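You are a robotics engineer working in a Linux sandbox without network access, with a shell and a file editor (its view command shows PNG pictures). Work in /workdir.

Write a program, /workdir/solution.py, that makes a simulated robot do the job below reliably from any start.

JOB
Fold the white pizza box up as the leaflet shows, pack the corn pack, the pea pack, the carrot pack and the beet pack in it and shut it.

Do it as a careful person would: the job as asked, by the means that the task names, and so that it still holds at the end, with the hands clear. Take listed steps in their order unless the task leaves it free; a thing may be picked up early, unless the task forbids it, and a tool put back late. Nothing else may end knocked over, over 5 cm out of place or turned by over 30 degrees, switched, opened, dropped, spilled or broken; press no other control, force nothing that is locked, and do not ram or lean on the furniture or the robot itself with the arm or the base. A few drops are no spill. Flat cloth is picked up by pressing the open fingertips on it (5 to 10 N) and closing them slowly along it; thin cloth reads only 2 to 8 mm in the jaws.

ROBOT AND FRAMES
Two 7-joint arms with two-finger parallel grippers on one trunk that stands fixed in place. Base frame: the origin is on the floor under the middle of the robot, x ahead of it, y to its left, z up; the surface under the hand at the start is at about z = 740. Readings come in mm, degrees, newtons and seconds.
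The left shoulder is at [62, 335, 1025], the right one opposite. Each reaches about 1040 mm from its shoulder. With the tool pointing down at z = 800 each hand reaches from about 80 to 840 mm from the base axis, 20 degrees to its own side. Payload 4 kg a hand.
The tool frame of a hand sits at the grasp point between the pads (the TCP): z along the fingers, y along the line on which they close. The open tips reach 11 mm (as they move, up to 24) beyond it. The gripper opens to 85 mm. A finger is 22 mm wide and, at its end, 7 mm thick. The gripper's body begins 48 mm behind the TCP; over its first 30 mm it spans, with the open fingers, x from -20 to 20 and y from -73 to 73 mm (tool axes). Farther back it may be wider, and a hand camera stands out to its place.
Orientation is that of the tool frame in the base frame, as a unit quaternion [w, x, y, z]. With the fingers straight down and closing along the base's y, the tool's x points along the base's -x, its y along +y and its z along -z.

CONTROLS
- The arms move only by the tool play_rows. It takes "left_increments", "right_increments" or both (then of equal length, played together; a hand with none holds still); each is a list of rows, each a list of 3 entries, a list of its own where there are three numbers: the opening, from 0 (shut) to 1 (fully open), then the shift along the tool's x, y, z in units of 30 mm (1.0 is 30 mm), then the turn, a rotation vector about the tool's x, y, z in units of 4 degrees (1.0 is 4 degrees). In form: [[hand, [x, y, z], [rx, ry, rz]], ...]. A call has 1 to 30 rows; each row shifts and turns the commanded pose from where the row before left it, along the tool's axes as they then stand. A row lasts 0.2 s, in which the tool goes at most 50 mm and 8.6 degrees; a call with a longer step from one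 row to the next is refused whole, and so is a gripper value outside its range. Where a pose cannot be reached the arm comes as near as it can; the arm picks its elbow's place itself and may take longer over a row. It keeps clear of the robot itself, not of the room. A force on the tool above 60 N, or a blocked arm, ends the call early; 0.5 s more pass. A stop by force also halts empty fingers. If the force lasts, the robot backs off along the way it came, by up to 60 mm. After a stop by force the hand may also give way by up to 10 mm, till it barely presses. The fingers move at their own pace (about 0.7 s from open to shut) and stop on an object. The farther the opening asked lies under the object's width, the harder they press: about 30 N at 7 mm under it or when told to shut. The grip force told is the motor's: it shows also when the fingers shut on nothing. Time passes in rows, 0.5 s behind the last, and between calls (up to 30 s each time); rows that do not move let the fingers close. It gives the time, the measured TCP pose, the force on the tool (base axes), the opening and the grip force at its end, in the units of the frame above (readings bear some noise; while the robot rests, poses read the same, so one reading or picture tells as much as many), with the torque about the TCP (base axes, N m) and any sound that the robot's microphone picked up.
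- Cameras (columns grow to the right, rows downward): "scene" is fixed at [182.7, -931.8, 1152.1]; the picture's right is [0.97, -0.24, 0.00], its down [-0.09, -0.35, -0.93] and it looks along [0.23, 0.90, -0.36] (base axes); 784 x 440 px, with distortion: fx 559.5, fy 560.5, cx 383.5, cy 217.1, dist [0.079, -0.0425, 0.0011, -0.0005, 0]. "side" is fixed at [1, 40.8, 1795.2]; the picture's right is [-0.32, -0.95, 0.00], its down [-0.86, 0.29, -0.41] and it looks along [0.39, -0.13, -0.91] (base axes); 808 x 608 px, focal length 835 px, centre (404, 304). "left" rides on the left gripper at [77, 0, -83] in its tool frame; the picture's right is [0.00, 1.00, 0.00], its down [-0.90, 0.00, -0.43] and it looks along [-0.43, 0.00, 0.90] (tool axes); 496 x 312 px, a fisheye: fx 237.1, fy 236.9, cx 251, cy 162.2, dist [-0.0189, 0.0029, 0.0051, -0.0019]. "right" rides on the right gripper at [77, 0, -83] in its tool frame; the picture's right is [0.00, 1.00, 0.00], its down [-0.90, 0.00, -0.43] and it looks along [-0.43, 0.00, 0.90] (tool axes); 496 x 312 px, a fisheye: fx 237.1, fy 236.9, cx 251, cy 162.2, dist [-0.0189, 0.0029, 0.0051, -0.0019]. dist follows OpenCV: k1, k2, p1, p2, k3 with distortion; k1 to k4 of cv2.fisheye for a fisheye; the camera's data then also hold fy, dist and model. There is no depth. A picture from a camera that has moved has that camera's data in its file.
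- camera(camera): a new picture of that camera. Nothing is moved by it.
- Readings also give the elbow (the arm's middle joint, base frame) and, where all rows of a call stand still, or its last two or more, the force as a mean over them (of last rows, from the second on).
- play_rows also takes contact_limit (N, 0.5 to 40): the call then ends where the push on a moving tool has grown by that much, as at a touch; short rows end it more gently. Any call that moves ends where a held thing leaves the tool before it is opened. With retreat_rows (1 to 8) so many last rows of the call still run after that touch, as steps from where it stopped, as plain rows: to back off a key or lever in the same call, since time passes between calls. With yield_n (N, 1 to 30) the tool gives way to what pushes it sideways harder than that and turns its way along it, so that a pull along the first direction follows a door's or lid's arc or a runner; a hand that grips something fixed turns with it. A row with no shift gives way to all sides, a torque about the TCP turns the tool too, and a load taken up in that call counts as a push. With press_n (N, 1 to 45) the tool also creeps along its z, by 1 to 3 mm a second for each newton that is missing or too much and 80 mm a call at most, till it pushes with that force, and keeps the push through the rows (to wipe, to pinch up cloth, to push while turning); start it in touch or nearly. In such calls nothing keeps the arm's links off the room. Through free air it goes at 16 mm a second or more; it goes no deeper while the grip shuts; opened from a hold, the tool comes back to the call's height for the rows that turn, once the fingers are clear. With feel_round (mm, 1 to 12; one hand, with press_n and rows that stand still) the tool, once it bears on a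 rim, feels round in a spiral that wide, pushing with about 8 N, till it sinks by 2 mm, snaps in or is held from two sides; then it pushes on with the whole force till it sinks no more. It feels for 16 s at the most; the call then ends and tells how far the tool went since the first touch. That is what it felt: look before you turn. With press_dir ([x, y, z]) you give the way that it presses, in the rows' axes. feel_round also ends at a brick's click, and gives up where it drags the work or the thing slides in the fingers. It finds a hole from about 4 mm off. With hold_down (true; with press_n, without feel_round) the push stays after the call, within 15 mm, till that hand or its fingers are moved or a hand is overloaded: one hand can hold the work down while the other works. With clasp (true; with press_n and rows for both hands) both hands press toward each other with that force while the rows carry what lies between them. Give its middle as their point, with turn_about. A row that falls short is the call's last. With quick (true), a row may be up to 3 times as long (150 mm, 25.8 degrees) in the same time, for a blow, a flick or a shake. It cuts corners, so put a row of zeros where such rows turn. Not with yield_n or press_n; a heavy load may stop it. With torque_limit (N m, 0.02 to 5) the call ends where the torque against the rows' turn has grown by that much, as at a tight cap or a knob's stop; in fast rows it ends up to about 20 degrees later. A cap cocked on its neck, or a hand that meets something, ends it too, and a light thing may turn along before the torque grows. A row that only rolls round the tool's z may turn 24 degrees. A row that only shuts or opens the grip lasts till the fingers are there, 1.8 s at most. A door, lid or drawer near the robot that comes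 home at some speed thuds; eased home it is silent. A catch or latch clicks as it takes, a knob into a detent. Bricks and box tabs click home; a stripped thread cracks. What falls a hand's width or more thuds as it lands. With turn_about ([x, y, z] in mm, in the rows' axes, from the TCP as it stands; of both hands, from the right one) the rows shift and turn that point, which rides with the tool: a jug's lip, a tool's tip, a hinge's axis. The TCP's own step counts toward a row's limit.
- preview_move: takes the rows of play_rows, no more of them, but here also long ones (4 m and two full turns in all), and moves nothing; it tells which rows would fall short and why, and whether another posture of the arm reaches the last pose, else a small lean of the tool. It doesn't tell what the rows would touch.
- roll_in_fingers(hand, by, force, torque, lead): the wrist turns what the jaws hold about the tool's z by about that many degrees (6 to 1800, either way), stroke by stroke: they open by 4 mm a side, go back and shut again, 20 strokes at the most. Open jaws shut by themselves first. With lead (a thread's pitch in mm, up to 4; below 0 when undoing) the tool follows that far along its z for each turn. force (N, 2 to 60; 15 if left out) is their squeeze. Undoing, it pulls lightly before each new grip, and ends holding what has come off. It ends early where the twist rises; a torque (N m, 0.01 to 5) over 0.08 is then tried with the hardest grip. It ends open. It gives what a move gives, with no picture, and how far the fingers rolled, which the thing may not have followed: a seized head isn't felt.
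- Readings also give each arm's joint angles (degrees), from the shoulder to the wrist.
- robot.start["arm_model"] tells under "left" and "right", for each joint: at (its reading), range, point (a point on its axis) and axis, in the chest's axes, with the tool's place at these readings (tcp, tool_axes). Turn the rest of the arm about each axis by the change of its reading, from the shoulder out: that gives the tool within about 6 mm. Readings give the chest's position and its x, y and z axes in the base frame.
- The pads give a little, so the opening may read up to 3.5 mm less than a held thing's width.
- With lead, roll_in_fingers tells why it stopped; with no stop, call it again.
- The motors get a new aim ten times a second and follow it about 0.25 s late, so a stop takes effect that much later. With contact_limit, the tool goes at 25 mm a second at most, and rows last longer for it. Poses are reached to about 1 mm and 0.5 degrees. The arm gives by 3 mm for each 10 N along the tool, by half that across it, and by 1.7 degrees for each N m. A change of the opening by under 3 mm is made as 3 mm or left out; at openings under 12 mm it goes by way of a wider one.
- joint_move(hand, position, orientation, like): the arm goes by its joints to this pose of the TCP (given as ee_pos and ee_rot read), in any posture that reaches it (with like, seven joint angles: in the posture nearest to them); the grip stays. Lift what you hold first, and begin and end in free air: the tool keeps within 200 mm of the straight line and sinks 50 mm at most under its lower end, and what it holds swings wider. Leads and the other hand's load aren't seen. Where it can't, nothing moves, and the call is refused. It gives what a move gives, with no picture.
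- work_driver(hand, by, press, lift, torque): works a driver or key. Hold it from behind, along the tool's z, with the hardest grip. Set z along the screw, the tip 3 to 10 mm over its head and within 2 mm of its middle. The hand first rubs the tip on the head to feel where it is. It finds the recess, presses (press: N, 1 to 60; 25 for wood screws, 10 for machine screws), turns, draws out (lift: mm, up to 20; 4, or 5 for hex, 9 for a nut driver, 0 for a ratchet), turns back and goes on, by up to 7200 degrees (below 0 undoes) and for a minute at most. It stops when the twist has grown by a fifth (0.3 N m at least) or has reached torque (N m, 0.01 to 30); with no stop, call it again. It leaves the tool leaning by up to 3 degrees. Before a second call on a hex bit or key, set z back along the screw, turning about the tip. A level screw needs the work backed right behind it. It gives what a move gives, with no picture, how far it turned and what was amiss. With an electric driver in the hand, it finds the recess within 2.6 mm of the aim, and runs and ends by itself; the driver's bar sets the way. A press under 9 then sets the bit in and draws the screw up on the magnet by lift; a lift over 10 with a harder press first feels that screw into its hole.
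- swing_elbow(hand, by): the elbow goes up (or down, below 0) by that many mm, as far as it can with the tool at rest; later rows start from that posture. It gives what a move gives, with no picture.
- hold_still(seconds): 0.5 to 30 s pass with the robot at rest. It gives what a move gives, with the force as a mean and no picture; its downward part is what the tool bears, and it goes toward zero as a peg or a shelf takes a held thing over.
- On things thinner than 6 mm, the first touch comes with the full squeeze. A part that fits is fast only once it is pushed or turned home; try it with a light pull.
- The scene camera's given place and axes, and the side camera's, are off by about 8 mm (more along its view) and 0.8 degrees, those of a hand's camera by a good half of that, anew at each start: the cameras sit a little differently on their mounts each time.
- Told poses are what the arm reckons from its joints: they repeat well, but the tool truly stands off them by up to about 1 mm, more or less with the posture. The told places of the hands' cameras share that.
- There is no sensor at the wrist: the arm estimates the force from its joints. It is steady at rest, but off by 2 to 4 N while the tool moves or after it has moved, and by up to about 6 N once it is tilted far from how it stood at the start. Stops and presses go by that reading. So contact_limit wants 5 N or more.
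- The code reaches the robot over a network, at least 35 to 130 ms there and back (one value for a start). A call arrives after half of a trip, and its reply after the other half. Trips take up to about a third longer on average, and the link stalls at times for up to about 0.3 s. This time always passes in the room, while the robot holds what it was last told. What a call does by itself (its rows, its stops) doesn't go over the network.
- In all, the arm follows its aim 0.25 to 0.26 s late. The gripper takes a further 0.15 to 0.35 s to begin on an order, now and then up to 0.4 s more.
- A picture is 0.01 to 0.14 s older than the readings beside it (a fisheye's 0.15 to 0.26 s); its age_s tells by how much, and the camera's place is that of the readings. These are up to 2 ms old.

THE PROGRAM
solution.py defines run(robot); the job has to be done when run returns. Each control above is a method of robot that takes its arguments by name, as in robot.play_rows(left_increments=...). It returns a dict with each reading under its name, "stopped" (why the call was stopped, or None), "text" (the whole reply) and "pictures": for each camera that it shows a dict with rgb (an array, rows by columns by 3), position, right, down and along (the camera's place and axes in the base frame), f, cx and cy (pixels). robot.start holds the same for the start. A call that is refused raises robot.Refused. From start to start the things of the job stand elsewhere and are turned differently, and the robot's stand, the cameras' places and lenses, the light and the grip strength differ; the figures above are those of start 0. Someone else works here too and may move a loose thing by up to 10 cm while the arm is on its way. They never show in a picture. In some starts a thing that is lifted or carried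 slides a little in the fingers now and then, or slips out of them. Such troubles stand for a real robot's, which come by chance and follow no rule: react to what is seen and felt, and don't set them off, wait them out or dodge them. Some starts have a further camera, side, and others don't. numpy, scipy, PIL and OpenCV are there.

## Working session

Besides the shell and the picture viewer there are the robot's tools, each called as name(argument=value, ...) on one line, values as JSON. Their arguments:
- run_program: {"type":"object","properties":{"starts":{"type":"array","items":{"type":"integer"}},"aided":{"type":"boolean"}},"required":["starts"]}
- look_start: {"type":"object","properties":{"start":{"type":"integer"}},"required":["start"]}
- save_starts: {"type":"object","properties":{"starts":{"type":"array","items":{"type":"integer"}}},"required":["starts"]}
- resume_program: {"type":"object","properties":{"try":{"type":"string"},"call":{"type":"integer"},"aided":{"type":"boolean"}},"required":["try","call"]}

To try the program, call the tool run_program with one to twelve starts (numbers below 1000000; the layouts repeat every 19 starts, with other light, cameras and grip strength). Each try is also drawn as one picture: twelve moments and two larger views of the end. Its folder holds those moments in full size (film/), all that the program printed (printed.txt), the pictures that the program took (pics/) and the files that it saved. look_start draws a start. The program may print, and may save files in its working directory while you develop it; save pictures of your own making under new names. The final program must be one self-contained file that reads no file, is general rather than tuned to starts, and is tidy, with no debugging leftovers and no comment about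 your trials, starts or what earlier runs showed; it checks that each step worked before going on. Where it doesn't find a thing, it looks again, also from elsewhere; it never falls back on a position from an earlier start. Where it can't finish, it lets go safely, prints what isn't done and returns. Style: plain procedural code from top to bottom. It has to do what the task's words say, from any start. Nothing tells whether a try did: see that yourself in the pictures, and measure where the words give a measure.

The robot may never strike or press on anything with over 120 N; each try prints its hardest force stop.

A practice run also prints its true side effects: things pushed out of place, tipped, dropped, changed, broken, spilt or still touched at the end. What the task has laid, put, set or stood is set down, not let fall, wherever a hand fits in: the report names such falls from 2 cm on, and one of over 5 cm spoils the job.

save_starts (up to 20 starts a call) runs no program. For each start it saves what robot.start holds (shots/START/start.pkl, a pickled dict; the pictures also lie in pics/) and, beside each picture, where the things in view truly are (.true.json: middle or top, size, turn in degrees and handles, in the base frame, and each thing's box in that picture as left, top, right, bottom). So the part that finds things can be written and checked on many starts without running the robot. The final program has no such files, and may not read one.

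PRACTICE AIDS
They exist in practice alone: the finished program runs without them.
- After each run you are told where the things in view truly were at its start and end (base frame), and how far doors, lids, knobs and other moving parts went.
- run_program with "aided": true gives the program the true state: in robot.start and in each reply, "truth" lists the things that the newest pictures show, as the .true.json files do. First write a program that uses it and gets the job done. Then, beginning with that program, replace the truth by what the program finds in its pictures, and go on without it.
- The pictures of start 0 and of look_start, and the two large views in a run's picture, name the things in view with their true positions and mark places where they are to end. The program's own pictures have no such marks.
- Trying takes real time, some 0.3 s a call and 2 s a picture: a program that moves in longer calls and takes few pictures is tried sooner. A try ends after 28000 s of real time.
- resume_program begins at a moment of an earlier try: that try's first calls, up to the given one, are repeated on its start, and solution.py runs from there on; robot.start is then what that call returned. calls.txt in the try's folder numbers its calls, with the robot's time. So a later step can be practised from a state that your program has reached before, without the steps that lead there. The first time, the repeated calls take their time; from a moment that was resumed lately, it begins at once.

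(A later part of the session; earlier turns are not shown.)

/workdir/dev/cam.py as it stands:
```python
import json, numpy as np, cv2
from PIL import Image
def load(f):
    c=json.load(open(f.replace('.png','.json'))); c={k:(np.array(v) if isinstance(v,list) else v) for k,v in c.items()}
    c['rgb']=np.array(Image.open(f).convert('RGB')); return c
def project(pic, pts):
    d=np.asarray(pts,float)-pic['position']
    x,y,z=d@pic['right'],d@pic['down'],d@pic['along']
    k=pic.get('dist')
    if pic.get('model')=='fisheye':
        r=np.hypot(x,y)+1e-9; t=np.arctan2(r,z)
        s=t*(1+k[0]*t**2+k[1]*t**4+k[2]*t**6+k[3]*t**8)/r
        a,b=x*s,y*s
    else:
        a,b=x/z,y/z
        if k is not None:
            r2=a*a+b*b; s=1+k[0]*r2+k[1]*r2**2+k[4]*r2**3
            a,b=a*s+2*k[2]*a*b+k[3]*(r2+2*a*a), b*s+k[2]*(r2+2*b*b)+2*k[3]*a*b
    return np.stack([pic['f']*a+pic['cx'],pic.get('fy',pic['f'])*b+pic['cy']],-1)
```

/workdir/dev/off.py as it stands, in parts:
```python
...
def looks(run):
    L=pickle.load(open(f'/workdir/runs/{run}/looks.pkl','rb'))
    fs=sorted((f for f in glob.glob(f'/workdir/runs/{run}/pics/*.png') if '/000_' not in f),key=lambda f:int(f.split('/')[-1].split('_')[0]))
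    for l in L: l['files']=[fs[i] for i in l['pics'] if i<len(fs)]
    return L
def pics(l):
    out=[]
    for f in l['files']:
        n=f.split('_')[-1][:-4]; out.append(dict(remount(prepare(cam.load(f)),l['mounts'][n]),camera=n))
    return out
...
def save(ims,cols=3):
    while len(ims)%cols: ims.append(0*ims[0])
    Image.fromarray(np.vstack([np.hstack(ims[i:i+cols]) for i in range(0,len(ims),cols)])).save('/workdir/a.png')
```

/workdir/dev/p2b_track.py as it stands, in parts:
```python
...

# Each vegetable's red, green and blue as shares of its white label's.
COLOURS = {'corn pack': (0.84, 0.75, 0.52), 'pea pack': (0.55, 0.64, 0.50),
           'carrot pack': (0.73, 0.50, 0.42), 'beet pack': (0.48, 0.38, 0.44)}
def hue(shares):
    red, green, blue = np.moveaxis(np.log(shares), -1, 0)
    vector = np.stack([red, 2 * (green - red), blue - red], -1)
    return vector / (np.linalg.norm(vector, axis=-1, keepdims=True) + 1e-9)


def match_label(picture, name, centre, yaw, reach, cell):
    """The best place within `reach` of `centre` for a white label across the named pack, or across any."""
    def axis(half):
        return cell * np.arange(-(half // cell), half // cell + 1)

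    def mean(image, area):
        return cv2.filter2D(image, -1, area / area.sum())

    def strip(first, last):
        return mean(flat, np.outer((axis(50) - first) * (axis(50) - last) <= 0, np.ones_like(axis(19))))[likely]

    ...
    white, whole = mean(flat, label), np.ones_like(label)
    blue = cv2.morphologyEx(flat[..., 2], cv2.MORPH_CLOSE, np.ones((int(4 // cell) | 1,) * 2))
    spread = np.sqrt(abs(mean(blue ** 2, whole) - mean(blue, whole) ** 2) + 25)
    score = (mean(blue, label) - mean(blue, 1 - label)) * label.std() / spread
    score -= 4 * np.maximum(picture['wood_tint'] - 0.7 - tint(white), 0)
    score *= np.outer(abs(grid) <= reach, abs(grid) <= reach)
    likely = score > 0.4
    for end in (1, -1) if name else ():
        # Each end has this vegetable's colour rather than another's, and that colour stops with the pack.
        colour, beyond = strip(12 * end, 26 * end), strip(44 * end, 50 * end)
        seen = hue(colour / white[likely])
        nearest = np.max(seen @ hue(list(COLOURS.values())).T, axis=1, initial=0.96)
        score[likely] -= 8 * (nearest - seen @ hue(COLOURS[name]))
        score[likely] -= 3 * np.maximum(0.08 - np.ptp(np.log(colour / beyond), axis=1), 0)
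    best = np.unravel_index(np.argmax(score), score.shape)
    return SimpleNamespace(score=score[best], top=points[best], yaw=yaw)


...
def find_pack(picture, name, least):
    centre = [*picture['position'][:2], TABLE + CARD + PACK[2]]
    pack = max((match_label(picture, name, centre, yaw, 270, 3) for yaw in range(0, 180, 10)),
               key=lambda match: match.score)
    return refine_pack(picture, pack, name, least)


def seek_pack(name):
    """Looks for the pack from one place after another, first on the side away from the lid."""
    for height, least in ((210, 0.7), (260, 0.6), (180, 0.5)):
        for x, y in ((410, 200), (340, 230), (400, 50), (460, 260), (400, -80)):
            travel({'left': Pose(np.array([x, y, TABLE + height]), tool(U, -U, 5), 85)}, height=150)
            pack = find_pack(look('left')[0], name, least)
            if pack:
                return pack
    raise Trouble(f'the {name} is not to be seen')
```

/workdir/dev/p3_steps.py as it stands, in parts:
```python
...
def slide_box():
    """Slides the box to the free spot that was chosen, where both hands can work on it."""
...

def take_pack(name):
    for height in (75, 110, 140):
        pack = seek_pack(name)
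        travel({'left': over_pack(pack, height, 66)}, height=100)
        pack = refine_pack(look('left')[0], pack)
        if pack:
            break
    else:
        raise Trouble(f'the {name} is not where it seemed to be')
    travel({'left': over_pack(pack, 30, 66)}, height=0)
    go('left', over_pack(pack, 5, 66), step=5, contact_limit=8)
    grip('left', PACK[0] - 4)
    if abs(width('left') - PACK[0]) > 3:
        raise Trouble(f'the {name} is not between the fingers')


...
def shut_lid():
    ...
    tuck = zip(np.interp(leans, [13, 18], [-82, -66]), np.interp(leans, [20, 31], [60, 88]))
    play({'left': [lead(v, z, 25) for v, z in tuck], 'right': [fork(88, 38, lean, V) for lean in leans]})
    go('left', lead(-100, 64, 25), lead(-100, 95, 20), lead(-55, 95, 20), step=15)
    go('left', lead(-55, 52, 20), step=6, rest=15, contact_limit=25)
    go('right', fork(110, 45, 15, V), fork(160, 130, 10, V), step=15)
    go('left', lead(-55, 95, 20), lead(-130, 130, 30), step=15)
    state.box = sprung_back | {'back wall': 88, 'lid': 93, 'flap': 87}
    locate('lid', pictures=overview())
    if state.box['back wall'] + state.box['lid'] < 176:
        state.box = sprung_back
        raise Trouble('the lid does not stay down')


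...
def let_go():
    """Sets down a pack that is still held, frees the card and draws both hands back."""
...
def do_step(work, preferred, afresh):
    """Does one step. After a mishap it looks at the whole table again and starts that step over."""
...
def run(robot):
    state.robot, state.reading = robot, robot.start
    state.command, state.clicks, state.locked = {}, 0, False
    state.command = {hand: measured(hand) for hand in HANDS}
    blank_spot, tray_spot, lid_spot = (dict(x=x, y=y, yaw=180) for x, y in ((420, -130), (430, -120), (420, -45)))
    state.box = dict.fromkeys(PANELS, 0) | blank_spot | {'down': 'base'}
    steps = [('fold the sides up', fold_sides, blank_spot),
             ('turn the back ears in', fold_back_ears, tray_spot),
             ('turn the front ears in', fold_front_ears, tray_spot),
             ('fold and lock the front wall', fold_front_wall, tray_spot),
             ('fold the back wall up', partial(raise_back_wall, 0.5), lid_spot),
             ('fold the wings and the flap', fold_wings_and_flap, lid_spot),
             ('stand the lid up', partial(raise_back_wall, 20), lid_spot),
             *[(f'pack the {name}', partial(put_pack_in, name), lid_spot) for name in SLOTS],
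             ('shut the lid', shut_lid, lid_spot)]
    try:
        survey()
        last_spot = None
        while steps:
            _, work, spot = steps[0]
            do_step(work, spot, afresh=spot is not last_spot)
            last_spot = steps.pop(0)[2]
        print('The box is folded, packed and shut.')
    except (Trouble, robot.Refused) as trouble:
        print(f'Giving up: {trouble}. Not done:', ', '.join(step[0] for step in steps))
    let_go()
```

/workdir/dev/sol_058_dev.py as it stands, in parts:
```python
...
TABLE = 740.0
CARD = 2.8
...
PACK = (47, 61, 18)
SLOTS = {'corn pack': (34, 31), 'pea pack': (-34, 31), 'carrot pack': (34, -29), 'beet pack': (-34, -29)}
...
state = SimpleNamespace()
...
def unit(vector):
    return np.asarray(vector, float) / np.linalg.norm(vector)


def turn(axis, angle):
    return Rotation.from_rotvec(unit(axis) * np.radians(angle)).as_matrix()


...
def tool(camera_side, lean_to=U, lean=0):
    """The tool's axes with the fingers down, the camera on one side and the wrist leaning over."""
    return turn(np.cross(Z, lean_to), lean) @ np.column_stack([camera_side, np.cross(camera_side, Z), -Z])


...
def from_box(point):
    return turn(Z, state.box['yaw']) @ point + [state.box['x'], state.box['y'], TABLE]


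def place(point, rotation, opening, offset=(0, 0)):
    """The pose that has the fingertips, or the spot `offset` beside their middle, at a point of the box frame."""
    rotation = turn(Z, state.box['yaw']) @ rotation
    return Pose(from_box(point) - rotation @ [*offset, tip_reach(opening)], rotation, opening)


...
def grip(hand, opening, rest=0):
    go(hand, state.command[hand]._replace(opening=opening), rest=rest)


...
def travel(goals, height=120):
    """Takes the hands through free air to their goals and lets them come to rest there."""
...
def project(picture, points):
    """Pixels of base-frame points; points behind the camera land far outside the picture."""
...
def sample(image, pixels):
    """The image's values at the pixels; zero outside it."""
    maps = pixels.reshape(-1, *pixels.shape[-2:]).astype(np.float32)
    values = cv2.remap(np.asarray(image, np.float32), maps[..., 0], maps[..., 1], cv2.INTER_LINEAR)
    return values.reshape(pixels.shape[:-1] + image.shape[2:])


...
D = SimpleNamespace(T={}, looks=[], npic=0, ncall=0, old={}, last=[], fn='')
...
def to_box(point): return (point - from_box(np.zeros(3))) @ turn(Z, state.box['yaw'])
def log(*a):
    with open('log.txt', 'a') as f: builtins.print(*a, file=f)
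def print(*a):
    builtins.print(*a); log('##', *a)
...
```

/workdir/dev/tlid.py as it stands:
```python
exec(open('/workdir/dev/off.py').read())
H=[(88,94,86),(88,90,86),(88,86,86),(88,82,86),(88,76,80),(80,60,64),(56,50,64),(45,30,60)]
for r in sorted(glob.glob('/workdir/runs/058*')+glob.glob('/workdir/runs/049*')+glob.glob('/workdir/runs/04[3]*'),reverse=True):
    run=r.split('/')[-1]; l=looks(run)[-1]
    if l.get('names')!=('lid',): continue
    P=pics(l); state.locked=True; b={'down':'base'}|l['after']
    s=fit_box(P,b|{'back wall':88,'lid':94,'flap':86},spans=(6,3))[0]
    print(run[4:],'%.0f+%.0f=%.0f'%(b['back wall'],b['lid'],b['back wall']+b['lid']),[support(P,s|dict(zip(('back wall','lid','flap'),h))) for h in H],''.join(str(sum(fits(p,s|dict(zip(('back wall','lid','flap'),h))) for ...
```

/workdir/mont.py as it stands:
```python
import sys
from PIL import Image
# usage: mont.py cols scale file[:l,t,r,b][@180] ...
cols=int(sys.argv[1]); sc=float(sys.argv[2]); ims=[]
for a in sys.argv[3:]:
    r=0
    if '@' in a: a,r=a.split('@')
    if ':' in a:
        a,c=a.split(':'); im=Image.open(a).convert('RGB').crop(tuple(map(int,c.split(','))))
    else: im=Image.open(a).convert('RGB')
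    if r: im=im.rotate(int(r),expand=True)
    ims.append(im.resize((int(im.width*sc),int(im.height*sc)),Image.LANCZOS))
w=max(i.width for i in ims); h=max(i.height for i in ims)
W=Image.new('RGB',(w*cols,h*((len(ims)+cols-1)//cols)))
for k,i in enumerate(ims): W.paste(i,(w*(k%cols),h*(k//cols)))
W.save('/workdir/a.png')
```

```bash
cd /workdir && sed -i "s/b={'down':'base'}|l\['after'\]/state.box={'down':'base'}|l['before']; locate('lid',pictures=P); b=state.box/" dev/tlid.py; python3 dev/tlid.py
```

```text
start209 87+94=181 [186, 186, 177, 168, 158, 142, 117, 130] 33332000
start208 88+88=176 [180, 180, 180, 163, 156, 151, 129, 145] 33333000
start207 85+95=180 [193, 194, 190, 180, 172, 144, 107, 121] 33332010
start206 87+92=179 [184, 185, 183, 163, 159, 134, 116, 127] 33332001
start205 86+95=181 [163, 166, 158, 137, 134, 126, 96, 95] 33332101
start204 85+109=194 [196, 196, 194, 174, 173, 146, 117, 137] 33333011
start203 87+93=180 [181, 181, 180, 172, 168, 139, 108, 132] 33333011
start202 84+161=245 [173, 173, 175, 156, 152, 142, 108, 124] 33333000
start201 86+94=181 [185, 186, 184, 175, 155, 134, 106, 127] 33332011
start200 85+106=192 [192, 192, 195, 174, 163, 139, 120, 133] 33333000
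start128 86+94=180 [202, 201, 201, 192, 169, 155, 124, 147] 33333000
start125 85+110=194 [182, 183, 183, 174, 175, 148, 117, 125] 33333000
start121 86+102=187 [181, 178, 176, 160, 159, 129, 112, 137] 33333000
start120 85+106=191 [190, 193, 191, 160, 156, 141, 117, 129] 33332001
start119 87+93=180 [220, 220, 211, 190, 172, 152, 129, 154] 33332000
start118 86+95=181 [202, 201, 195, 186, 166, 140, 117, 131] 33332010
start117 87+93=180 [177, 177, 179, 162, 151, 128, 105, 132] 33333000
start116 87+94=180 [177, 177, 189, 178, 154, 128, 109, 120] 33333001
start115 85+95=181 [185, 189, 190, 184, 161, 138, 99, 127] 33333001
start114 86+95=181 [195, 196, 193, 179, 169, 144, 111, 133] 33332010
start113 85+95=180 [184, 183, 185, 183, 155, 118, 106, 128] 33333001
start112 86+93=179 [181, 182, 187, 177, 163, 136, 108, 117] 33333000
```

```bash
cd /workdir && python3 - <<'E'
p='dev/p3_steps.py'; s=open(p).read()
s=s.replace("state.box['lid'] < 176:","state.box['lid'] < 171:")
s=s.replace("""', '.join(step[0] for step in steps))
    let_go()
""","""', '.join(step[0] for step in steps))
    try:
        let_go()
    except (Trouble, robot.Refused) as trouble:
        print('The hands are not clear:', trouble)
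""")
open(p,'w').write(s)
E
for f in $(grep -l slipped runs/*/log.txt); do echo $f | cut -d/ -f2; grep -B3 'slipped out' $f | grep -E 'put_pack_in|take_pack' | sed -E 's/ F [^ ]+//; s/R tip.* w8[0-9.]+//; s/\(left hand.*//; s/^[0-9]+ //; s/put_pack_in|take_pack|L tip |stopped in //g' | cut -c1-100 | tr '\n' '|'; echo; done
```

```text
036_start5
662s :10 97,-393,22 w66.3 ELBOW 372 carr=328,319,753/-9/0 STOP row 6 |664s :11 96,-391,20 w46.8 ELBOW 374 carr=331,335,753/-9/0 |667s :8 36,-33,72 w43.7 carr=330,335,753/-9/0 |701s :10 96,-406,22 w66.3 ELBOW 374  STOP row 6 |702s :11 96,-406,21 w45.2 ELBOW 381 carr=331,346,753/-9/0 |705s :8 37,-33,75 w43.7  |
042_start16
644s :11 -39,-265,8 w47.3 pea =475,217,753/88/0 |646s :8 -38,-190,73 w43.2 pea =477,214,753/87/0 STOP row 4 |648s :8 -34,31,75 w43.2   |681s :11 -59,-258,8 w47.3 pea =477,215,753/88/0 |682s :8 -50,-143,74 w42.8 pea =474,166,753/86/0 STOP row 5 |684s :8 -35,31,74 w42.8  BW=37 |
043_start117
667s :11 103,-253,7 w46.7 pea =333,206,753/-120/0 |669s :10 37,-119,74 w42.9 pea =363,106,749/-115/0 STOP row 6 |671s :10 -34,31,75 w42.9   |
049_start120
743s :11 8,-284,8 w47.3 carr=409,239,753/-165/0 |745s :10 13,-239,74 w42.9 carr=414,244,753/177/0 beet=335,214,753/-159/0 STOP row 4 |748s :10 34,-33,74 w42.9   |
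049_start121
689s :11 -1,-276,7 w47.2 pea =419,231,753/67/0 |691s :10 -14,-154,74 w43.2 pea =424,187,753/70/0 STOP row 5 |693s :10 -33,31,75 w43.2   |
058_start203
737s :11 92,-239,8 w47.1  |738s :10 45,-72,75 w42.2  STOP row 7 |740s :10 34,-33,74 w42.2   |
```

```bash
cd /workdir && ./lg 209 'lies_in_place|PACK.*(pea|corn)' | cut -c1-70 | tail -4; cat > dev/drop.txt <<'E'
spot = dict(x=420, y=-45, yaw=180)
for name, u, v, yaw in DROPS:
    try:
        take_pack(name)
        travel({'left': place([u, v, 75], turn(Z, yaw) @ tool(-U), PACK[0])._replace(opening=PACK[0] - 4)}, height=95)
        grip('left', 60, rest=5)
        t = D.T[name]; print('DROP', u, v, yaw, '->', to_box(np.array(t['centre'])), t['yaw'], t.get('tilt'))
        do_step(partial(put_pack_in, name), spot, True)
        print('ok', *[to_box(np.array(D.T[n]['centre'])).round() for n in SLOTS])
    except Trouble as e:
        print('FAILED', e); break
E
N=$(./lg 209 'lies_in_place' | sed -n 2p | cut -d' ' -f1); echo $N; ./rs 058_start209 $N "DROPS=[('carrot pack',0,-135,10),('carrot pack',-8,-200,15),('carrot pack',20,5,10),('carrot pack',20,-92,10),('carrot pack',20,-75,10)]
$(cat dev/drop.txt)"
```

```text
476 774s lies_in_place:4 L tip -15,31,110 F -0,-1,-1 w85.3  
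  PACK 58 pea pack 457.5,-73.4/269 s0.84 None 
492 800s lies_in_place:4 L tip 53,-28,110 F 0,1,-0 w85.3  
508 823s lies_in_place:4 L tip -14,-29,110 F -0,0,-0 w85.3  
476
1234 solution.py
```

resume_program(try="058_start209", call=476, aided=true)

```text
start 209: the program ran to its end; ended at 910 s after 101 calls; force stops 0; side effects: sampler roll is still touched; carrots pack was dropped, not set down; carrot pack was let fall 6 cm into its place; picture: runs/059_start209/film.png
truly, at the start (base frame, mm): white pizza box middle [387.0, -125.0, 741.0], turned -173.0 degrees; corn pack middle [336.0, 221.0, 753.0], turned -88.0 degrees; white pizza box inside top [387.0, -127.0, 743.0], turned -173.0 degrees; pea pack middle [334.0, 143.0, 753.0], turned -93.0 degrees; carrot pack middle [432.0, 219.0, 753.0], turned -95.0 degrees; beet pack middle [430.0, 141.0, 753.0], turned -89.0 degrees; box folding leaflet middle [701.0, -128.0, 873.0], turned -91.0 degrees; white pizza box left side middle [493.0, -112.0, 741.0], turned to -0.0 degrees (shut 90.0, open 0.0); white pizza box left back ear middle [507.0, -222.0, 741.0], turned to 0.0 degrees (shut 90.0, open 0.0); white pizza box left front ear middle [478.0, 0.0, 741.0], turned to -0.0 degrees (shut 90.0, open 0.0); white pizza box back wall middle [401.0, -236.0, 741.0], turned to -0.0 degrees (shut 90.0, open 0.0); white pizza box left lid wing middle [511.0, -333.0, 741.0], turned to 0.0 degrees (shut 90.0, open 0.0); white pizza box front wall middle [373.0, -14.0, 741.0], turned to -0.0 degrees (shut 90.0, open 0.0); white pizza box wall top middle [369.0, 14.0, 741.0], turned to -0.0 degrees (shut 90.0, open 0.0); white pizza box lid middle [415.0, -342.0, 741.0], turned to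 0.0 degrees (shut 90.0, open 0.0); white pizza box right side middle [281.0, -139.0, 741.0], turned to -0.0 degrees (shut 90.0, open 0.0)
truly, at the end (base frame, mm): white pizza box middle [419.0, -52.0, 741.0], turned 180.0 degrees; corn pack middle [387.0, -51.0, 752.0], turned -90.0 degrees; white pizza box inside top [419.0, -54.0, 743.0], turned 180.0 degrees; pea pack middle [455.0, -55.0, 752.0], turned -89.0 degrees; carrot pack middle [438.0, 81.0, 756.0], turned -89.0 degrees; beet pack middle [429.0, 133.0, 753.0], turned -89.0 degrees; white pizza box wall top middle [420.0, 31.0, 792.0], turned to 89.4 degrees (shut 90.0, open 0.0); white pizza box front wall middle [420.0, 35.0, 767.0], turned to 89.4 degrees (shut 90.0, open 0.0); white pizza box inner wall middle [420.0, 28.0, 767.0], turned to 89.8 degrees (shut 90.0, open 0.0); white pizza box left front ear middle [472.0, 31.0, 767.0], turned to 89.6 degrees (shut 90.0, open 0.0); white pizza box right front ear middle [367.0, 31.0, 767.0], turned to 89.6 degrees (shut 90.0, open 0.0); pack tray middle [383.0, 181.0, 745.0], turned -91.0 degrees; white pizza box left side middle [501.0, -52.0, 767.0], turned to 89.8 degrees (shut 90.0, open 0.0); white pizza box lid flap middle [418.0, -327.0, 866.0], turned to 55.8 degrees (shut 90.0, open 0.0); white pizza box right side middle [338.0, -52.0, 767.0], turned to 89.8 degrees (shut 90.0, open 0.0); white pizza box right lid wing middle [344.0, -247.0, 825.0], turned to 96.2 degrees (shut 90.0, open 0.0)
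truly, parts that move: white pizza box left side turns from 90 (shut) to 0 (open) degrees: -0 at the start, -0 to 141.2 on the way, 89.8 at the end; white pizza box left back ear turns from 90 (shut) to 0 (open) degrees: 0 at the start, -13.7 to 157.3 on the way, 88.2 at the end; white pizza box left front ear turns from 90 (shut) to 0 (open) degrees: -0 at the start, -13.7 to 156.4 on the way, 89.6 at the end; white pizza box back wall turns from 90 (shut) to 0 (open) degrees: -0 at the start, -1.6 to 90.5 on the way, 32.8 at the end; white pizza box left lid wing turns from 90 (shut) to 0 (open) degrees: 0 at the start, 0 to 161.4 on the way, 96.3 at the end; white pizza box front wall turns from 90 (shut) to 0 (open) degrees: -0 at the start, -0 to 91.7 on the way, 89.4 at the end; white pizza box wall top turns from 90 (shut) to 0 (open) degrees: -0 at the start, -0 to 95.3 on the way, 89.4 at the end; white pizza box lid turns from 90 (shut) to 0 (open) degrees: 0 at the start, -2.4 to 9.7 on the way, -2.4 at the end
DROP 0 -135 10 -> [ -12.9 -117.4   15. ] -97.0 14
Setback: the carrot pack has slipped out
Setback: the left hand does not get where it should
Setback: the carrot pack is not between the fingers
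Setback: the left hand does not get where it should
FAILED it went wrong again and again
```

```bash
cd /workdir && ./lg 209 'take_pack|put_pack|PACK|##' | tail -n +7 | head -16 | sed -E 's/ (FS|NS|FFE|NFE|FBE|NBE|BW|FRW|WT|IW|LID|FW|NW|FLAP|corn|pea )=[^ ]+//g' | cut -c1-135; ls runs/059_start209/pics/*left.png | xargs -n1 basename | tr '\n' ' '; python3 mont.py 2 1.2 $(ls runs/059_start209/pics/*left.png | sed -n '5p;6p')
```

```text
## DROP 0 -135 10 -> [ -12.9 -117.4   15. ] -97.0 14
  PACK 3 carrot pack 434.1,72.9/84 s0.84 err -1.9,-2.1/1 
498 808s take_pack:3 L tip -10,-114,82 F -0,-1,-0 w66.0  
  PACK 4 carrot pack 432.1,74.4/86 s0.56 err -3.9,-0.6/3 
500 810s take_pack:9 L tip -9,-114,40 F 0,1,4 w68.9 box=423,-32/179/t18 carr=436,78,755/-91/16 
501 812s take_pack:10 L tip -9,-115,39 F 2,-0,3 w68.4 box=424,-35/180/t0 carr=436,78,755/-90/16 STOP stopped in row 2 (left hand): the 
502 814s take_pack:11 L tip -9,-112,37 F 1,4,6 w46.3 box=424,-24/179/t0 carr=437,90,758/-91/25 
503 816s put_pack_in:10 L tip 35,-34,72 F 1,-0,-1 w42.9 box=424,-23/179/t0 carr=437,90,759/-90/27 
## Setback: the carrot pack has slipped out
  PACK 8 carrot pack 434.7,82.2/93 s0.81 err -2.3,-3.8/4 
529 848s take_pack:3 L tip -14,-126,82 F 2,-1,-1 w66.0  
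  PACK 9 carrot pack 432.3,83.9/99 s0.77 err -4.7,-2.1/10 
531 850s take_pack:9 L tip -14,-125,42 F -0,2,8 w68.4 box=420,-39/180/t13 
## Setback: the left hand does not get where it should
  PACK 13 carrot pack 434.9,82.2/93 s0.81 err -2.1,-3.8/4 
558 883s take_pack:3 L tip -17,-125,83 F -0,-0,-0 w66.3  
529_left.png 531_left.png 545_left.png 549_left.png 551_left.png 563_left.png 567_left.png 576_left.png 580_left.png 582_left.png 592_left.png 596_left.png 605_left.png 609_left.png 611_left.png 622_left.png 626_left.png 628_left.png 
```

View /workdir/a.png

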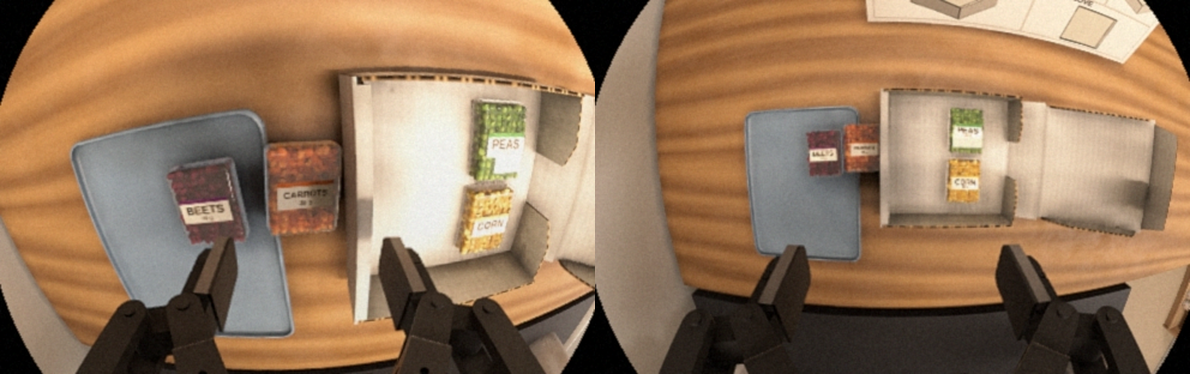

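```bash
cd /workdir && python3 - <<'E'
p='dev/p3_steps.py'; s=open(p).read()
s=s.replace('''def take_pack(name):
    for height in (75, 110, 140):
        pack = seek_pack(name)
''','''def make_room(pack):
    """Slides the box away from a pack that lies too close to its walls for the hand. Tells if it had to."""
    offset = (pack.top - from_box(np.zeros(3)))[:2]
    gap = offset - np.clip(offset, -86, 86)
    if not 0 < np.linalg.norm(gap) < 58:
        return False
    x, y = from_box(np.zeros(3))[:2] + gap - 75 * unit(gap)
    state.spot = dict(state.spot, x=x, y=y)
    slide_box()
    return True


def take_pack(name):
    for height in (75, 110, 140):
        pack = seek_pack(name)
        if make_room(pack):
            pack = seek_pack(name)
''')
open(p,'w').write(s)
E
./rs 058_start209 476 "DROPS=[('carrot pack',0,-135,10),('carrot pack',-8,-200,15),('carrot pack',20,-110,10)]
$(sed 's/^        take_pack(name)/        state.spot = spot; slide_box(); take_pack(name)/' dev/drop.txt)"; sed -i 's/^        take_pack(name)/        state.spot = spot; slide_box(); take_pack(name)/' dev/drop.txt
```

```text
1248 solution.py
```

resume_program(try="058_start209", call=476, aided=true)

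```text
start 209: the program ran to its end; ended at 1175 s after 233 calls; force stops 0; side effects: carrots pack was dropped, not set down; carrot pack was let fall 6 cm into its place; beet pack was let fall 4 cm into its place; picture: runs/060_start209/film.png
truly, at the start (base frame, mm): white pizza box middle [387.0, -125.0, 741.0], turned -173.0 degrees; corn pack middle [336.0, 221.0, 753.0], turned -88.0 degrees; white pizza box inside top [387.0, -127.0, 743.0], turned -173.0 degrees; pea pack middle [334.0, 143.0, 753.0], turned -93.0 degrees; carrot pack middle [432.0, 219.0, 753.0], turned -95.0 degrees; beet pack middle [430.0, 141.0, 753.0], turned -89.0 degrees; box folding leaflet middle [701.0, -128.0, 873.0], turned -91.0 degrees; white pizza box left side middle [493.0, -112.0, 741.0], turned to -0.0 degrees (shut 90.0, open 0.0); white pizza box left back ear middle [507.0, -222.0, 741.0], turned to 0.0 degrees (shut 90.0, open 0.0); white pizza box left front ear middle [478.0, 0.0, 741.0], turned to -0.0 degrees (shut 90.0, open 0.0); white pizza box back wall middle [401.0, -236.0, 741.0], turned to -0.0 degrees (shut 90.0, open 0.0); white pizza box left lid wing middle [511.0, -333.0, 741.0], turned to 0.0 degrees (shut 90.0, open 0.0); white pizza box front wall middle [373.0, -14.0, 741.0], turned to -0.0 degrees (shut 90.0, open 0.0); white pizza box wall top middle [369.0, 14.0, 741.0], turned to -0.0 degrees (shut 90.0, open 0.0); white pizza box lid middle [415.0, -342.0, 741.0], turned to 0.0 degrees (shut 90.0, open 0.0); white pizza box right side middle [281.0, -139.0, 741.0], turned to -0.0 degrees (shut 90.0, open 0.0)
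truly, at the end (base frame, mm): white pizza box middle [423.0, -43.0, 741.0], turned 180.0 degrees; corn pack middle [392.0, -75.0, 752.0], turned -91.0 degrees; white pizza box inside top [423.0, -44.0, 743.0], turned 180.0 degrees; pea pack middle [459.0, -74.0, 752.0], turned -90.0 degrees; carrot pack middle [427.0, 70.0, 763.0], turned 89.0 degrees; beet pack middle [437.0, 165.0, 753.0], turned -76.0 degrees; white pizza box lid flap middle [422.0, -290.0, 899.0], turned to 55.8 degrees (shut 90.0, open 0.0); white pizza box left side middle [505.0, -43.0, 767.0], turned to 89.8 degrees (shut 90.0, open 0.0); white pizza box left front ear middle [476.0, 41.0, 767.0], turned to 89.6 degrees (shut 90.0, open 0.0); box folding leaflet middle [726.0, -131.0, 873.0], turned -93.0 degrees; white pizza box right lid wing middle [347.0, -219.0, 843.0], turned to 96.2 degrees (shut 90.0, open 0.0); white pizza box lid middle [422.0, -230.0, 826.0], turned to -0.2 degrees (shut 90.0, open 0.0); white pizza box wall top middle [424.0, 41.0, 792.0], turned to 89.6 degrees (shut 90.0, open 0.0); white pizza box left lid wing middle [497.0, -220.0, 843.0], turned to 96.3 degrees (shut 90.0, open 0.0); white pizza box left back ear middle [476.0, -127.0, 767.0], turned to 88.5 degrees (shut 90.0, open 0.0); white pizza box inner wall middle [424.0, 37.0, 767.0], turned to 89.6 degrees (shut 90.0, open 0.0)
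truly, parts that move: white pizza box left side turns from 90 (shut) to 0 (open) degrees: -0 at the start, -0 to 89.8 on the way, 89.8 at the end; white pizza box left back ear turns from 90 (shut) to 0 (open) degrees: 0 at the start, 0 to 88.5 on the way, 88.5 at the end; white pizza box left front ear turns from 90 (shut) to 0 (open) degrees: -0 at the start, -0 to 89.6 on the way, 89.6 at the end; white pizza box back wall turns from 90 (shut) to 0 (open) degrees: -0 at the start, -0 to 40.3 on the way, 40.3 at the end; white pizza box left lid wing turns from 90 (shut) to 0 (open) degrees: 0 at the start, 0 to 96.3 on the way, 96.3 at the end; white pizza box front wall turns from 90 (shut) to 0 (open) degrees: -0 at the start, -0 to 89.4 on the way, 89.4 at the end; white pizza box wall top turns from 90 (shut) to 0 (open) degrees: -0 at the start, -0 to 89.6 on the way, 89.6 at the end; white pizza box lid turns from 90 (shut) to 0 (open) degrees: 0 at the start, -0.2 to 0 on the way, -0.2 at the end
DROP 0 -135 10 -> [  -3.9 -112.3   23. ] 89.0 90
ok [31. 35. 12.] [-36.  32.  12.] [  -3. -112.   23.] [ 32. -29.  12.]
DROP -8 -200 15 -> [  -3.2 -112.2   23. ] 89.0 90
Setback: the carrot pack is not where it seemed to be
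Setback: the carrot pack is not where it seemed to be
Setback: the carrot pack is not between the fingers
Setback: the carrot pack is not where it seemed to be
FAILED it went wrong again and again
```

```bash
cd /workdir && ./lg 209 'PACK|##' | grep -v 'None None' | cut -c1-60 | head -8; python3 mont.py 3 1.6 $(ls runs/060_start209/pics/*left.png | sed -n '4p;5p;6p' | sed 's/$/:130,40,400,260/')
```

```text
  PACK 0 carrot pack 430.6,219.5/86 s0.87 err -1.4,0.5/1 
  PACK 1 carrot pack 429.9,219.6/85 s0.77 err -2.1,0.6/0 
## DROP 0 -135 10 -> [  -3.9 -112.3   23. ] 89.0 90
  PACK 6 carrot pack 430.1,142.3/92 s0.71 err 3.1,72.3/3 
  PACK 7 carrot pack 428.8,141.6/93 s0.78 err 1.8,71.6/4 
  PACK 9 carrot pack 389.4,-13.0/272 s0.84 err -37.6,-83.0/4
## ok [31. 35. 12.] [-36.  32.  12.] [  -3. -112.   23.] [ 3
  PACK 10 carrot pack 389.4,-11.2/94 s0.75 err -37.6,-81.2/5
```

View /workdir/a.png

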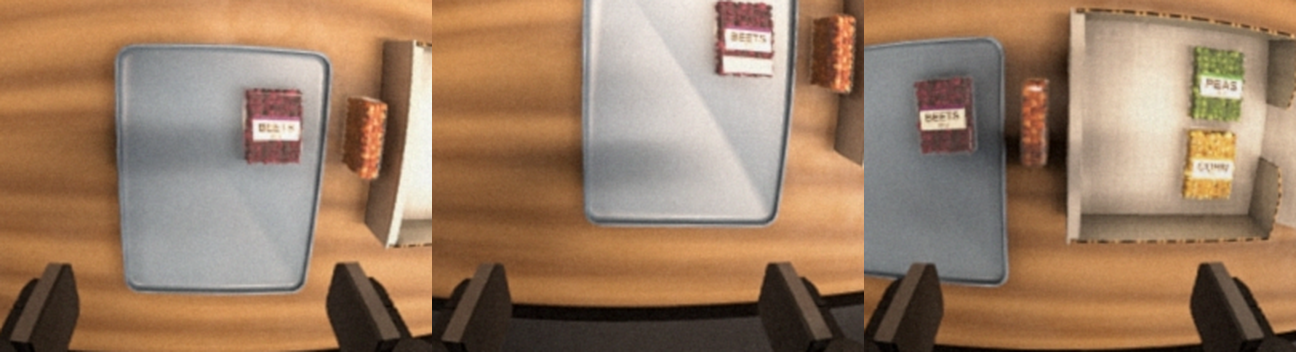

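```bash
cd /workdir && cat > dev/tcol.py <<'E'
exec(open('/workdir/dev/off.py').read())
import json,re
def packs(lay):
    T={}
    for g in glob.glob(f'/workdir/shots/{lay}/pics/*.true.json'):
        d=json.load(open(g))
        for t in (d if isinstance(d,list) else d.get('things',d)): T[t['name']]=t
    return {n:T[n] for n in SLOTS if n in T}
R=[]
for r in sorted(glob.glob('/workdir/runs/058*')+glob.glob('/workdir/runs/049*')+glob.glob('/workdir/runs/04[123]*')+glob.glob('/workdir/runs/060*')+glob.glob('/workdir/runs/057*')):
    run=r.split('/')[-1]; T=packs(int(run.split('start')[1])%19)
    for l in looks(run):
        if l['kind']!='pack' or len(l['near'])<2: continue
        p=pics(l)[-1]
        for n,t in T.items():
            m=match_label(p,None,np.array([*t['centre'][:2],TABLE+CARD+18]),t['yaw'],6,0.7)
            if m.score<0.6: continue
            def av(a,b):
                pts=np.dstack(np.meshgrid(np.arange(-19,19.1),np.arange(a,b+.1),0))@turn(Z,m.yaw).T+m.top
                return (sample(p['rgb'],project(p,pts))+1).mean(axis=(0,1))
            R.append((run,n,m.score,av(-8,8),av(12,26),av(-26,-12),np.median(p['rgb'][p['wood']],axis=0)))
pickle.dump(R,open('/tmp/col.pkl','wb'))
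E
python3 dev/tcol.py; cat > dev/tcol2.py <<'E'
exec(open('/workdir/dev/off.py').read())
R=pickle.load(open('/tmp/col.pkl','rb')); H=hue(list(COLOURS.values()))
for i,n in enumerate(SLOTS):
    Q=[r for r in R if r[1]==n]; S=np.array([[r[4]/r[3],r[5]/r[3]] for r in Q]); L=np.log(S.reshape(-1,3))
    d=hue(S)@H.T; pen=(8*(np.maximum(d.max(axis=2,keepdims=True),0.96)-d)).sum(axis=1)
    ang=np.degrees(np.arctan2(1.732*(L[:,1]-L[:,2]),2*L[:,0]-L[:,1]-L[:,2]))
    print(n,len(Q),'own pen p50/p95/max',np.percentile(pen[:,i],[50,95,100]),'min pen as',pen.min(axis=0),'angle',np.percentile(ang,[0,2,50,98,100]).round(),'chroma',np.percentile(np.ptp(L,axis=1),[0,2,50,100]))
W=np.log([r[6]/r[3] for r in R]); print('wood',np.percentile(np.degrees(np.arctan2(1.732*(W[:,1]-W[:,2]),2*W[:,0]-W[:,1]-W[:,2])),[0,2,50,98,100]))
E
python3 dev/tcol2.py
```

```text
corn pack 40 own pen p50/p95/max [0.   0.24 0.66] min pen as [0.   9.91 0.9  4.49] angle [38. 42. 45. 47. 48.] chroma [0.16 0.2  0.57 0.78]
pea pack 78 own pen p50/p95/max [0.   0.04 0.77] min pen as [ 7.67  0.   11.18  4.65] angle [ 53.  75.  94. 120. 152.] chroma [0.11 0.13 0.3  0.4 ]
carrot pack 116 own pen p50/p95/max [0.   0.   0.26] min pen as [ 1.41 13.81  0.    3.14] angle [ 8. 13. 20. 22. 23.] chroma [0.23 0.31 0.63 0.81]
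beet pack 150 own pen p50/p95/max [0.   0.   0.85] min pen as [2.84 5.75 0.18 0.  ] angle [-53. -48. -33. -13.  -1.] chroma [0.1  0.15 0.25 0.36]
wood [25.91 27.03 35.3  37.72 38.58]
```

```bash
cd /workdir && cp dev/p2b_track.py /tmp/old_track.py && python3 - <<'E'
p='dev/p2b_track.py'; s=open(p).read()
a=s.index("# Each vegetable's red"); b=s.index("def match_label")
s=s[:a]+'''# Each vegetable's range of hues, from red at 0 through yellow at 60 to green at 120.
HUES = {'corn pack': (40, 52), 'pea pack': (65, 140), 'carrot pack': (10, 24), 'beet pack': (-60, -3)}


def off_colour(name, rgb, white):
    """How far colours lie from the vegetable's, in a light that makes white things look `white`; 0 if they match."""
    shares = np.log(rgb / white)
    hue = np.degrees(np.arctan2(shares @ [0, 0.866, -0.866], shares @ [1, -0.5, -0.5]))
    return 0.02 * abs(hue - np.clip(hue, *HUES[name])) + 3 * np.maximum(0.13 - np.ptp(shares, axis=-1), 0)


'''+s[b:]
a=s.index("        # Each end has this"); b=s.index("        score[likely] -= 3 * np.maximum(0.08")
s=s[:a]+'''        # Each end has this vegetable's colour, and that colour stops with the pack.
        colour, beyond = strip(12 * end, 26 * end), strip(44 * end, 50 * end)
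        score[likely] -= off_colour(name, colour, white[likely])
'''+s[b:]
open(p,'w').write(s)
E
cat > dev/tid.py <<'E'
exec(open('/workdir/dev/tcol.py').read().split('R=[]')[0])
if sys.argv[1]=='old': exec(open('/tmp/old_track.py').read())
good={n:[] for n in SLOTS}; bad=[]
for r in sorted(glob.glob('/workdir/runs/058*')+glob.glob('/workdir/runs/049*')+glob.glob('/workdir/runs/04[123]*')+glob.glob('/workdir/runs/060*')+glob.glob('/workdir/runs/057*')):
    run=r.split('/')[-1]; T=packs(int(run.split('start')[1])%19)
    for i,l in enumerate(looks(run)[:7 if '060' in run else None]):
        if l['kind']!='pack' or len(l['near'])<2: continue
        p=pics(l)[-1]; state.box={'down':'base'}|l['before']
        for n in SLOTS:
            m=find_pack(p,n,0)
            if not m: continue
            c=[from_box([*SLOTS[n],0])[:2]]+[t[n]['centre'][:2] for t in (T,l['T']) if n in t]
            if min(np.linalg.norm(m.top[:2]-x) for x in c)<15: good[n].append(m.score)
            else: bad.append((round(float(m.score),2),run[:3]+run[9:],i,n[:4],*map(int,m.top[:2])))
print(sys.argv[1],{n[:4]:[int(np.sum(np.array(v)>t)) for t in (.5,.6,.7)] for n,v in good.items()}); print(*[' '.join(map(str,b))+';' for b in sorted(bad,reverse=True)[:14]])
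E
(OMP_NUM_THREADS=1 python3 dev/tid.py old > /tmp/o.txt &  OMP_NUM_THREADS=1 python3 dev/tid.py new > /tmp/n.txt; wait); cat /tmp/o.txt /tmp/n.txt
```

```text
Still running in the background as job /tmp/bash_jobs.1000/970c194df57b (pid 10591).
```

```bash
cat /tmp/bash_jobs.1000/970c194df57b/stdout; tail -3 /tmp/bash_jobs.1000/970c194df57b/stderr
```

```text
old {'corn': [79, 59, 47], 'pea ': [145, 139, 135], 'carr': [146, 142, 132], 'beet': [151, 151, 149]}
0.81 058203 58 carr 347 85; 0.71 060209 6 carr 430 142; 0.59 060209 3 carr 345 20; 0.57 060209 3 beet 543 236; 0.54 0416 64 corn 369 -61; 0.51 060209 6 beet 608 376; 0.51 060209 4 carr 498 15; 0.5 043116 57 carr 359 141; 0.49 060209 4 beet 251 56; 0.47 060209 5 carr 440 -17; 0.47 058208 60 beet 394 -4; 0.4 060209 6 pea  375 365; 0.4 060209 5 pea  268 293; 0.4 060209 4 pea  416 367;
new {'corn': [111, 65, 48], 'pea ': [151, 149, 147], 'carr': [145, 141, 132], 'beet': [153, 151, 151]}
0.89 058203 58 carr 347 84; 0.66 04213 54 corn 386 -64; 0.65 058207 59 corn 397 -63; 0.61 058207 55 corn 397 -63; 0.6 04216 62 corn 393 -61; 0.59 058203 58 corn 402 -69; 0.59 058203 55 corn 402 -68; 0.58 058207 63 corn 403 -66; 0.58 04216 55 corn 395 -60; 0.57 058204 57 corn 395 -60; 0.57 058204 53 corn 395 -59; 0.57 049119 57 carr 361 20; 0.55 060209 6 carr 613 -4; 0.55 057123 5 corn 347 50;
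```

```bash
cd /workdir && sed -i 's/(180, 0.5))/(170, 0.6))/; s/return 0.02 \* abs(hue/return 0.025 * abs(hue/' dev/p2b_track.py && cat > dev/tedge.py <<'E'
exec(open('/workdir/dev/off.py').read())
L=looks('060_start209'); P=[pics(l)[-1] for l in L[3:7]]
ims=[]
for p in P[:3]:
    white=np.median(p['rgb'][p['card']],axis=0); b=cv2.GaussianBlur(p['rgb'],(0,0),1)+1
    im=np.zeros_like(p['rgb'])
    for n,c in zip(SLOTS,[(255,255,0),(0,255,0),(255,80,0),(200,0,200)]): im[off_colour(n,b,white)<0.05]=c
    ims.append(im.astype(np.uint8)[:,60:440])
save(ims)
E
python3 dev/tedge.py
```

```text
(no output)
```

View /workdir/a.png

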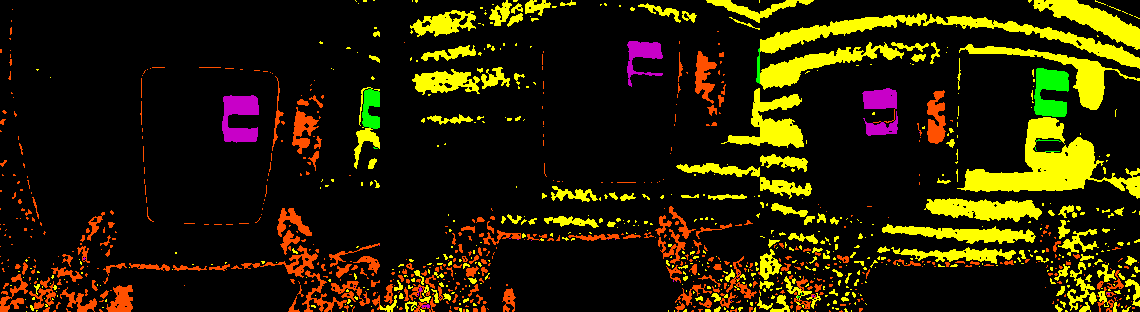

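```bash
cd /workdir && cat > dev/tedge.py <<'E'
exec(open('/workdir/dev/off.py').read())
L=looks('060_start209'); P=[pics(l)[-1] for l in (L[3],L[5],looks('057_start123')[1])]
ims=[]
for p in P[:3]:
    g=np.log(p['rgb'][...,:2].sum(axis=2)+60).astype(np.float32)
    t=np.sqrt(cv2.cornerMinEigenVal(g,4).clip(0))
    t=t/np.median(t[p['wood']])
    ims.append(np.dstack([(t*40).clip(0,255)]*3).astype(np.uint8)[:,60:440])
save(ims)
E
python3 dev/tedge.py
```

```text
(no output)
```

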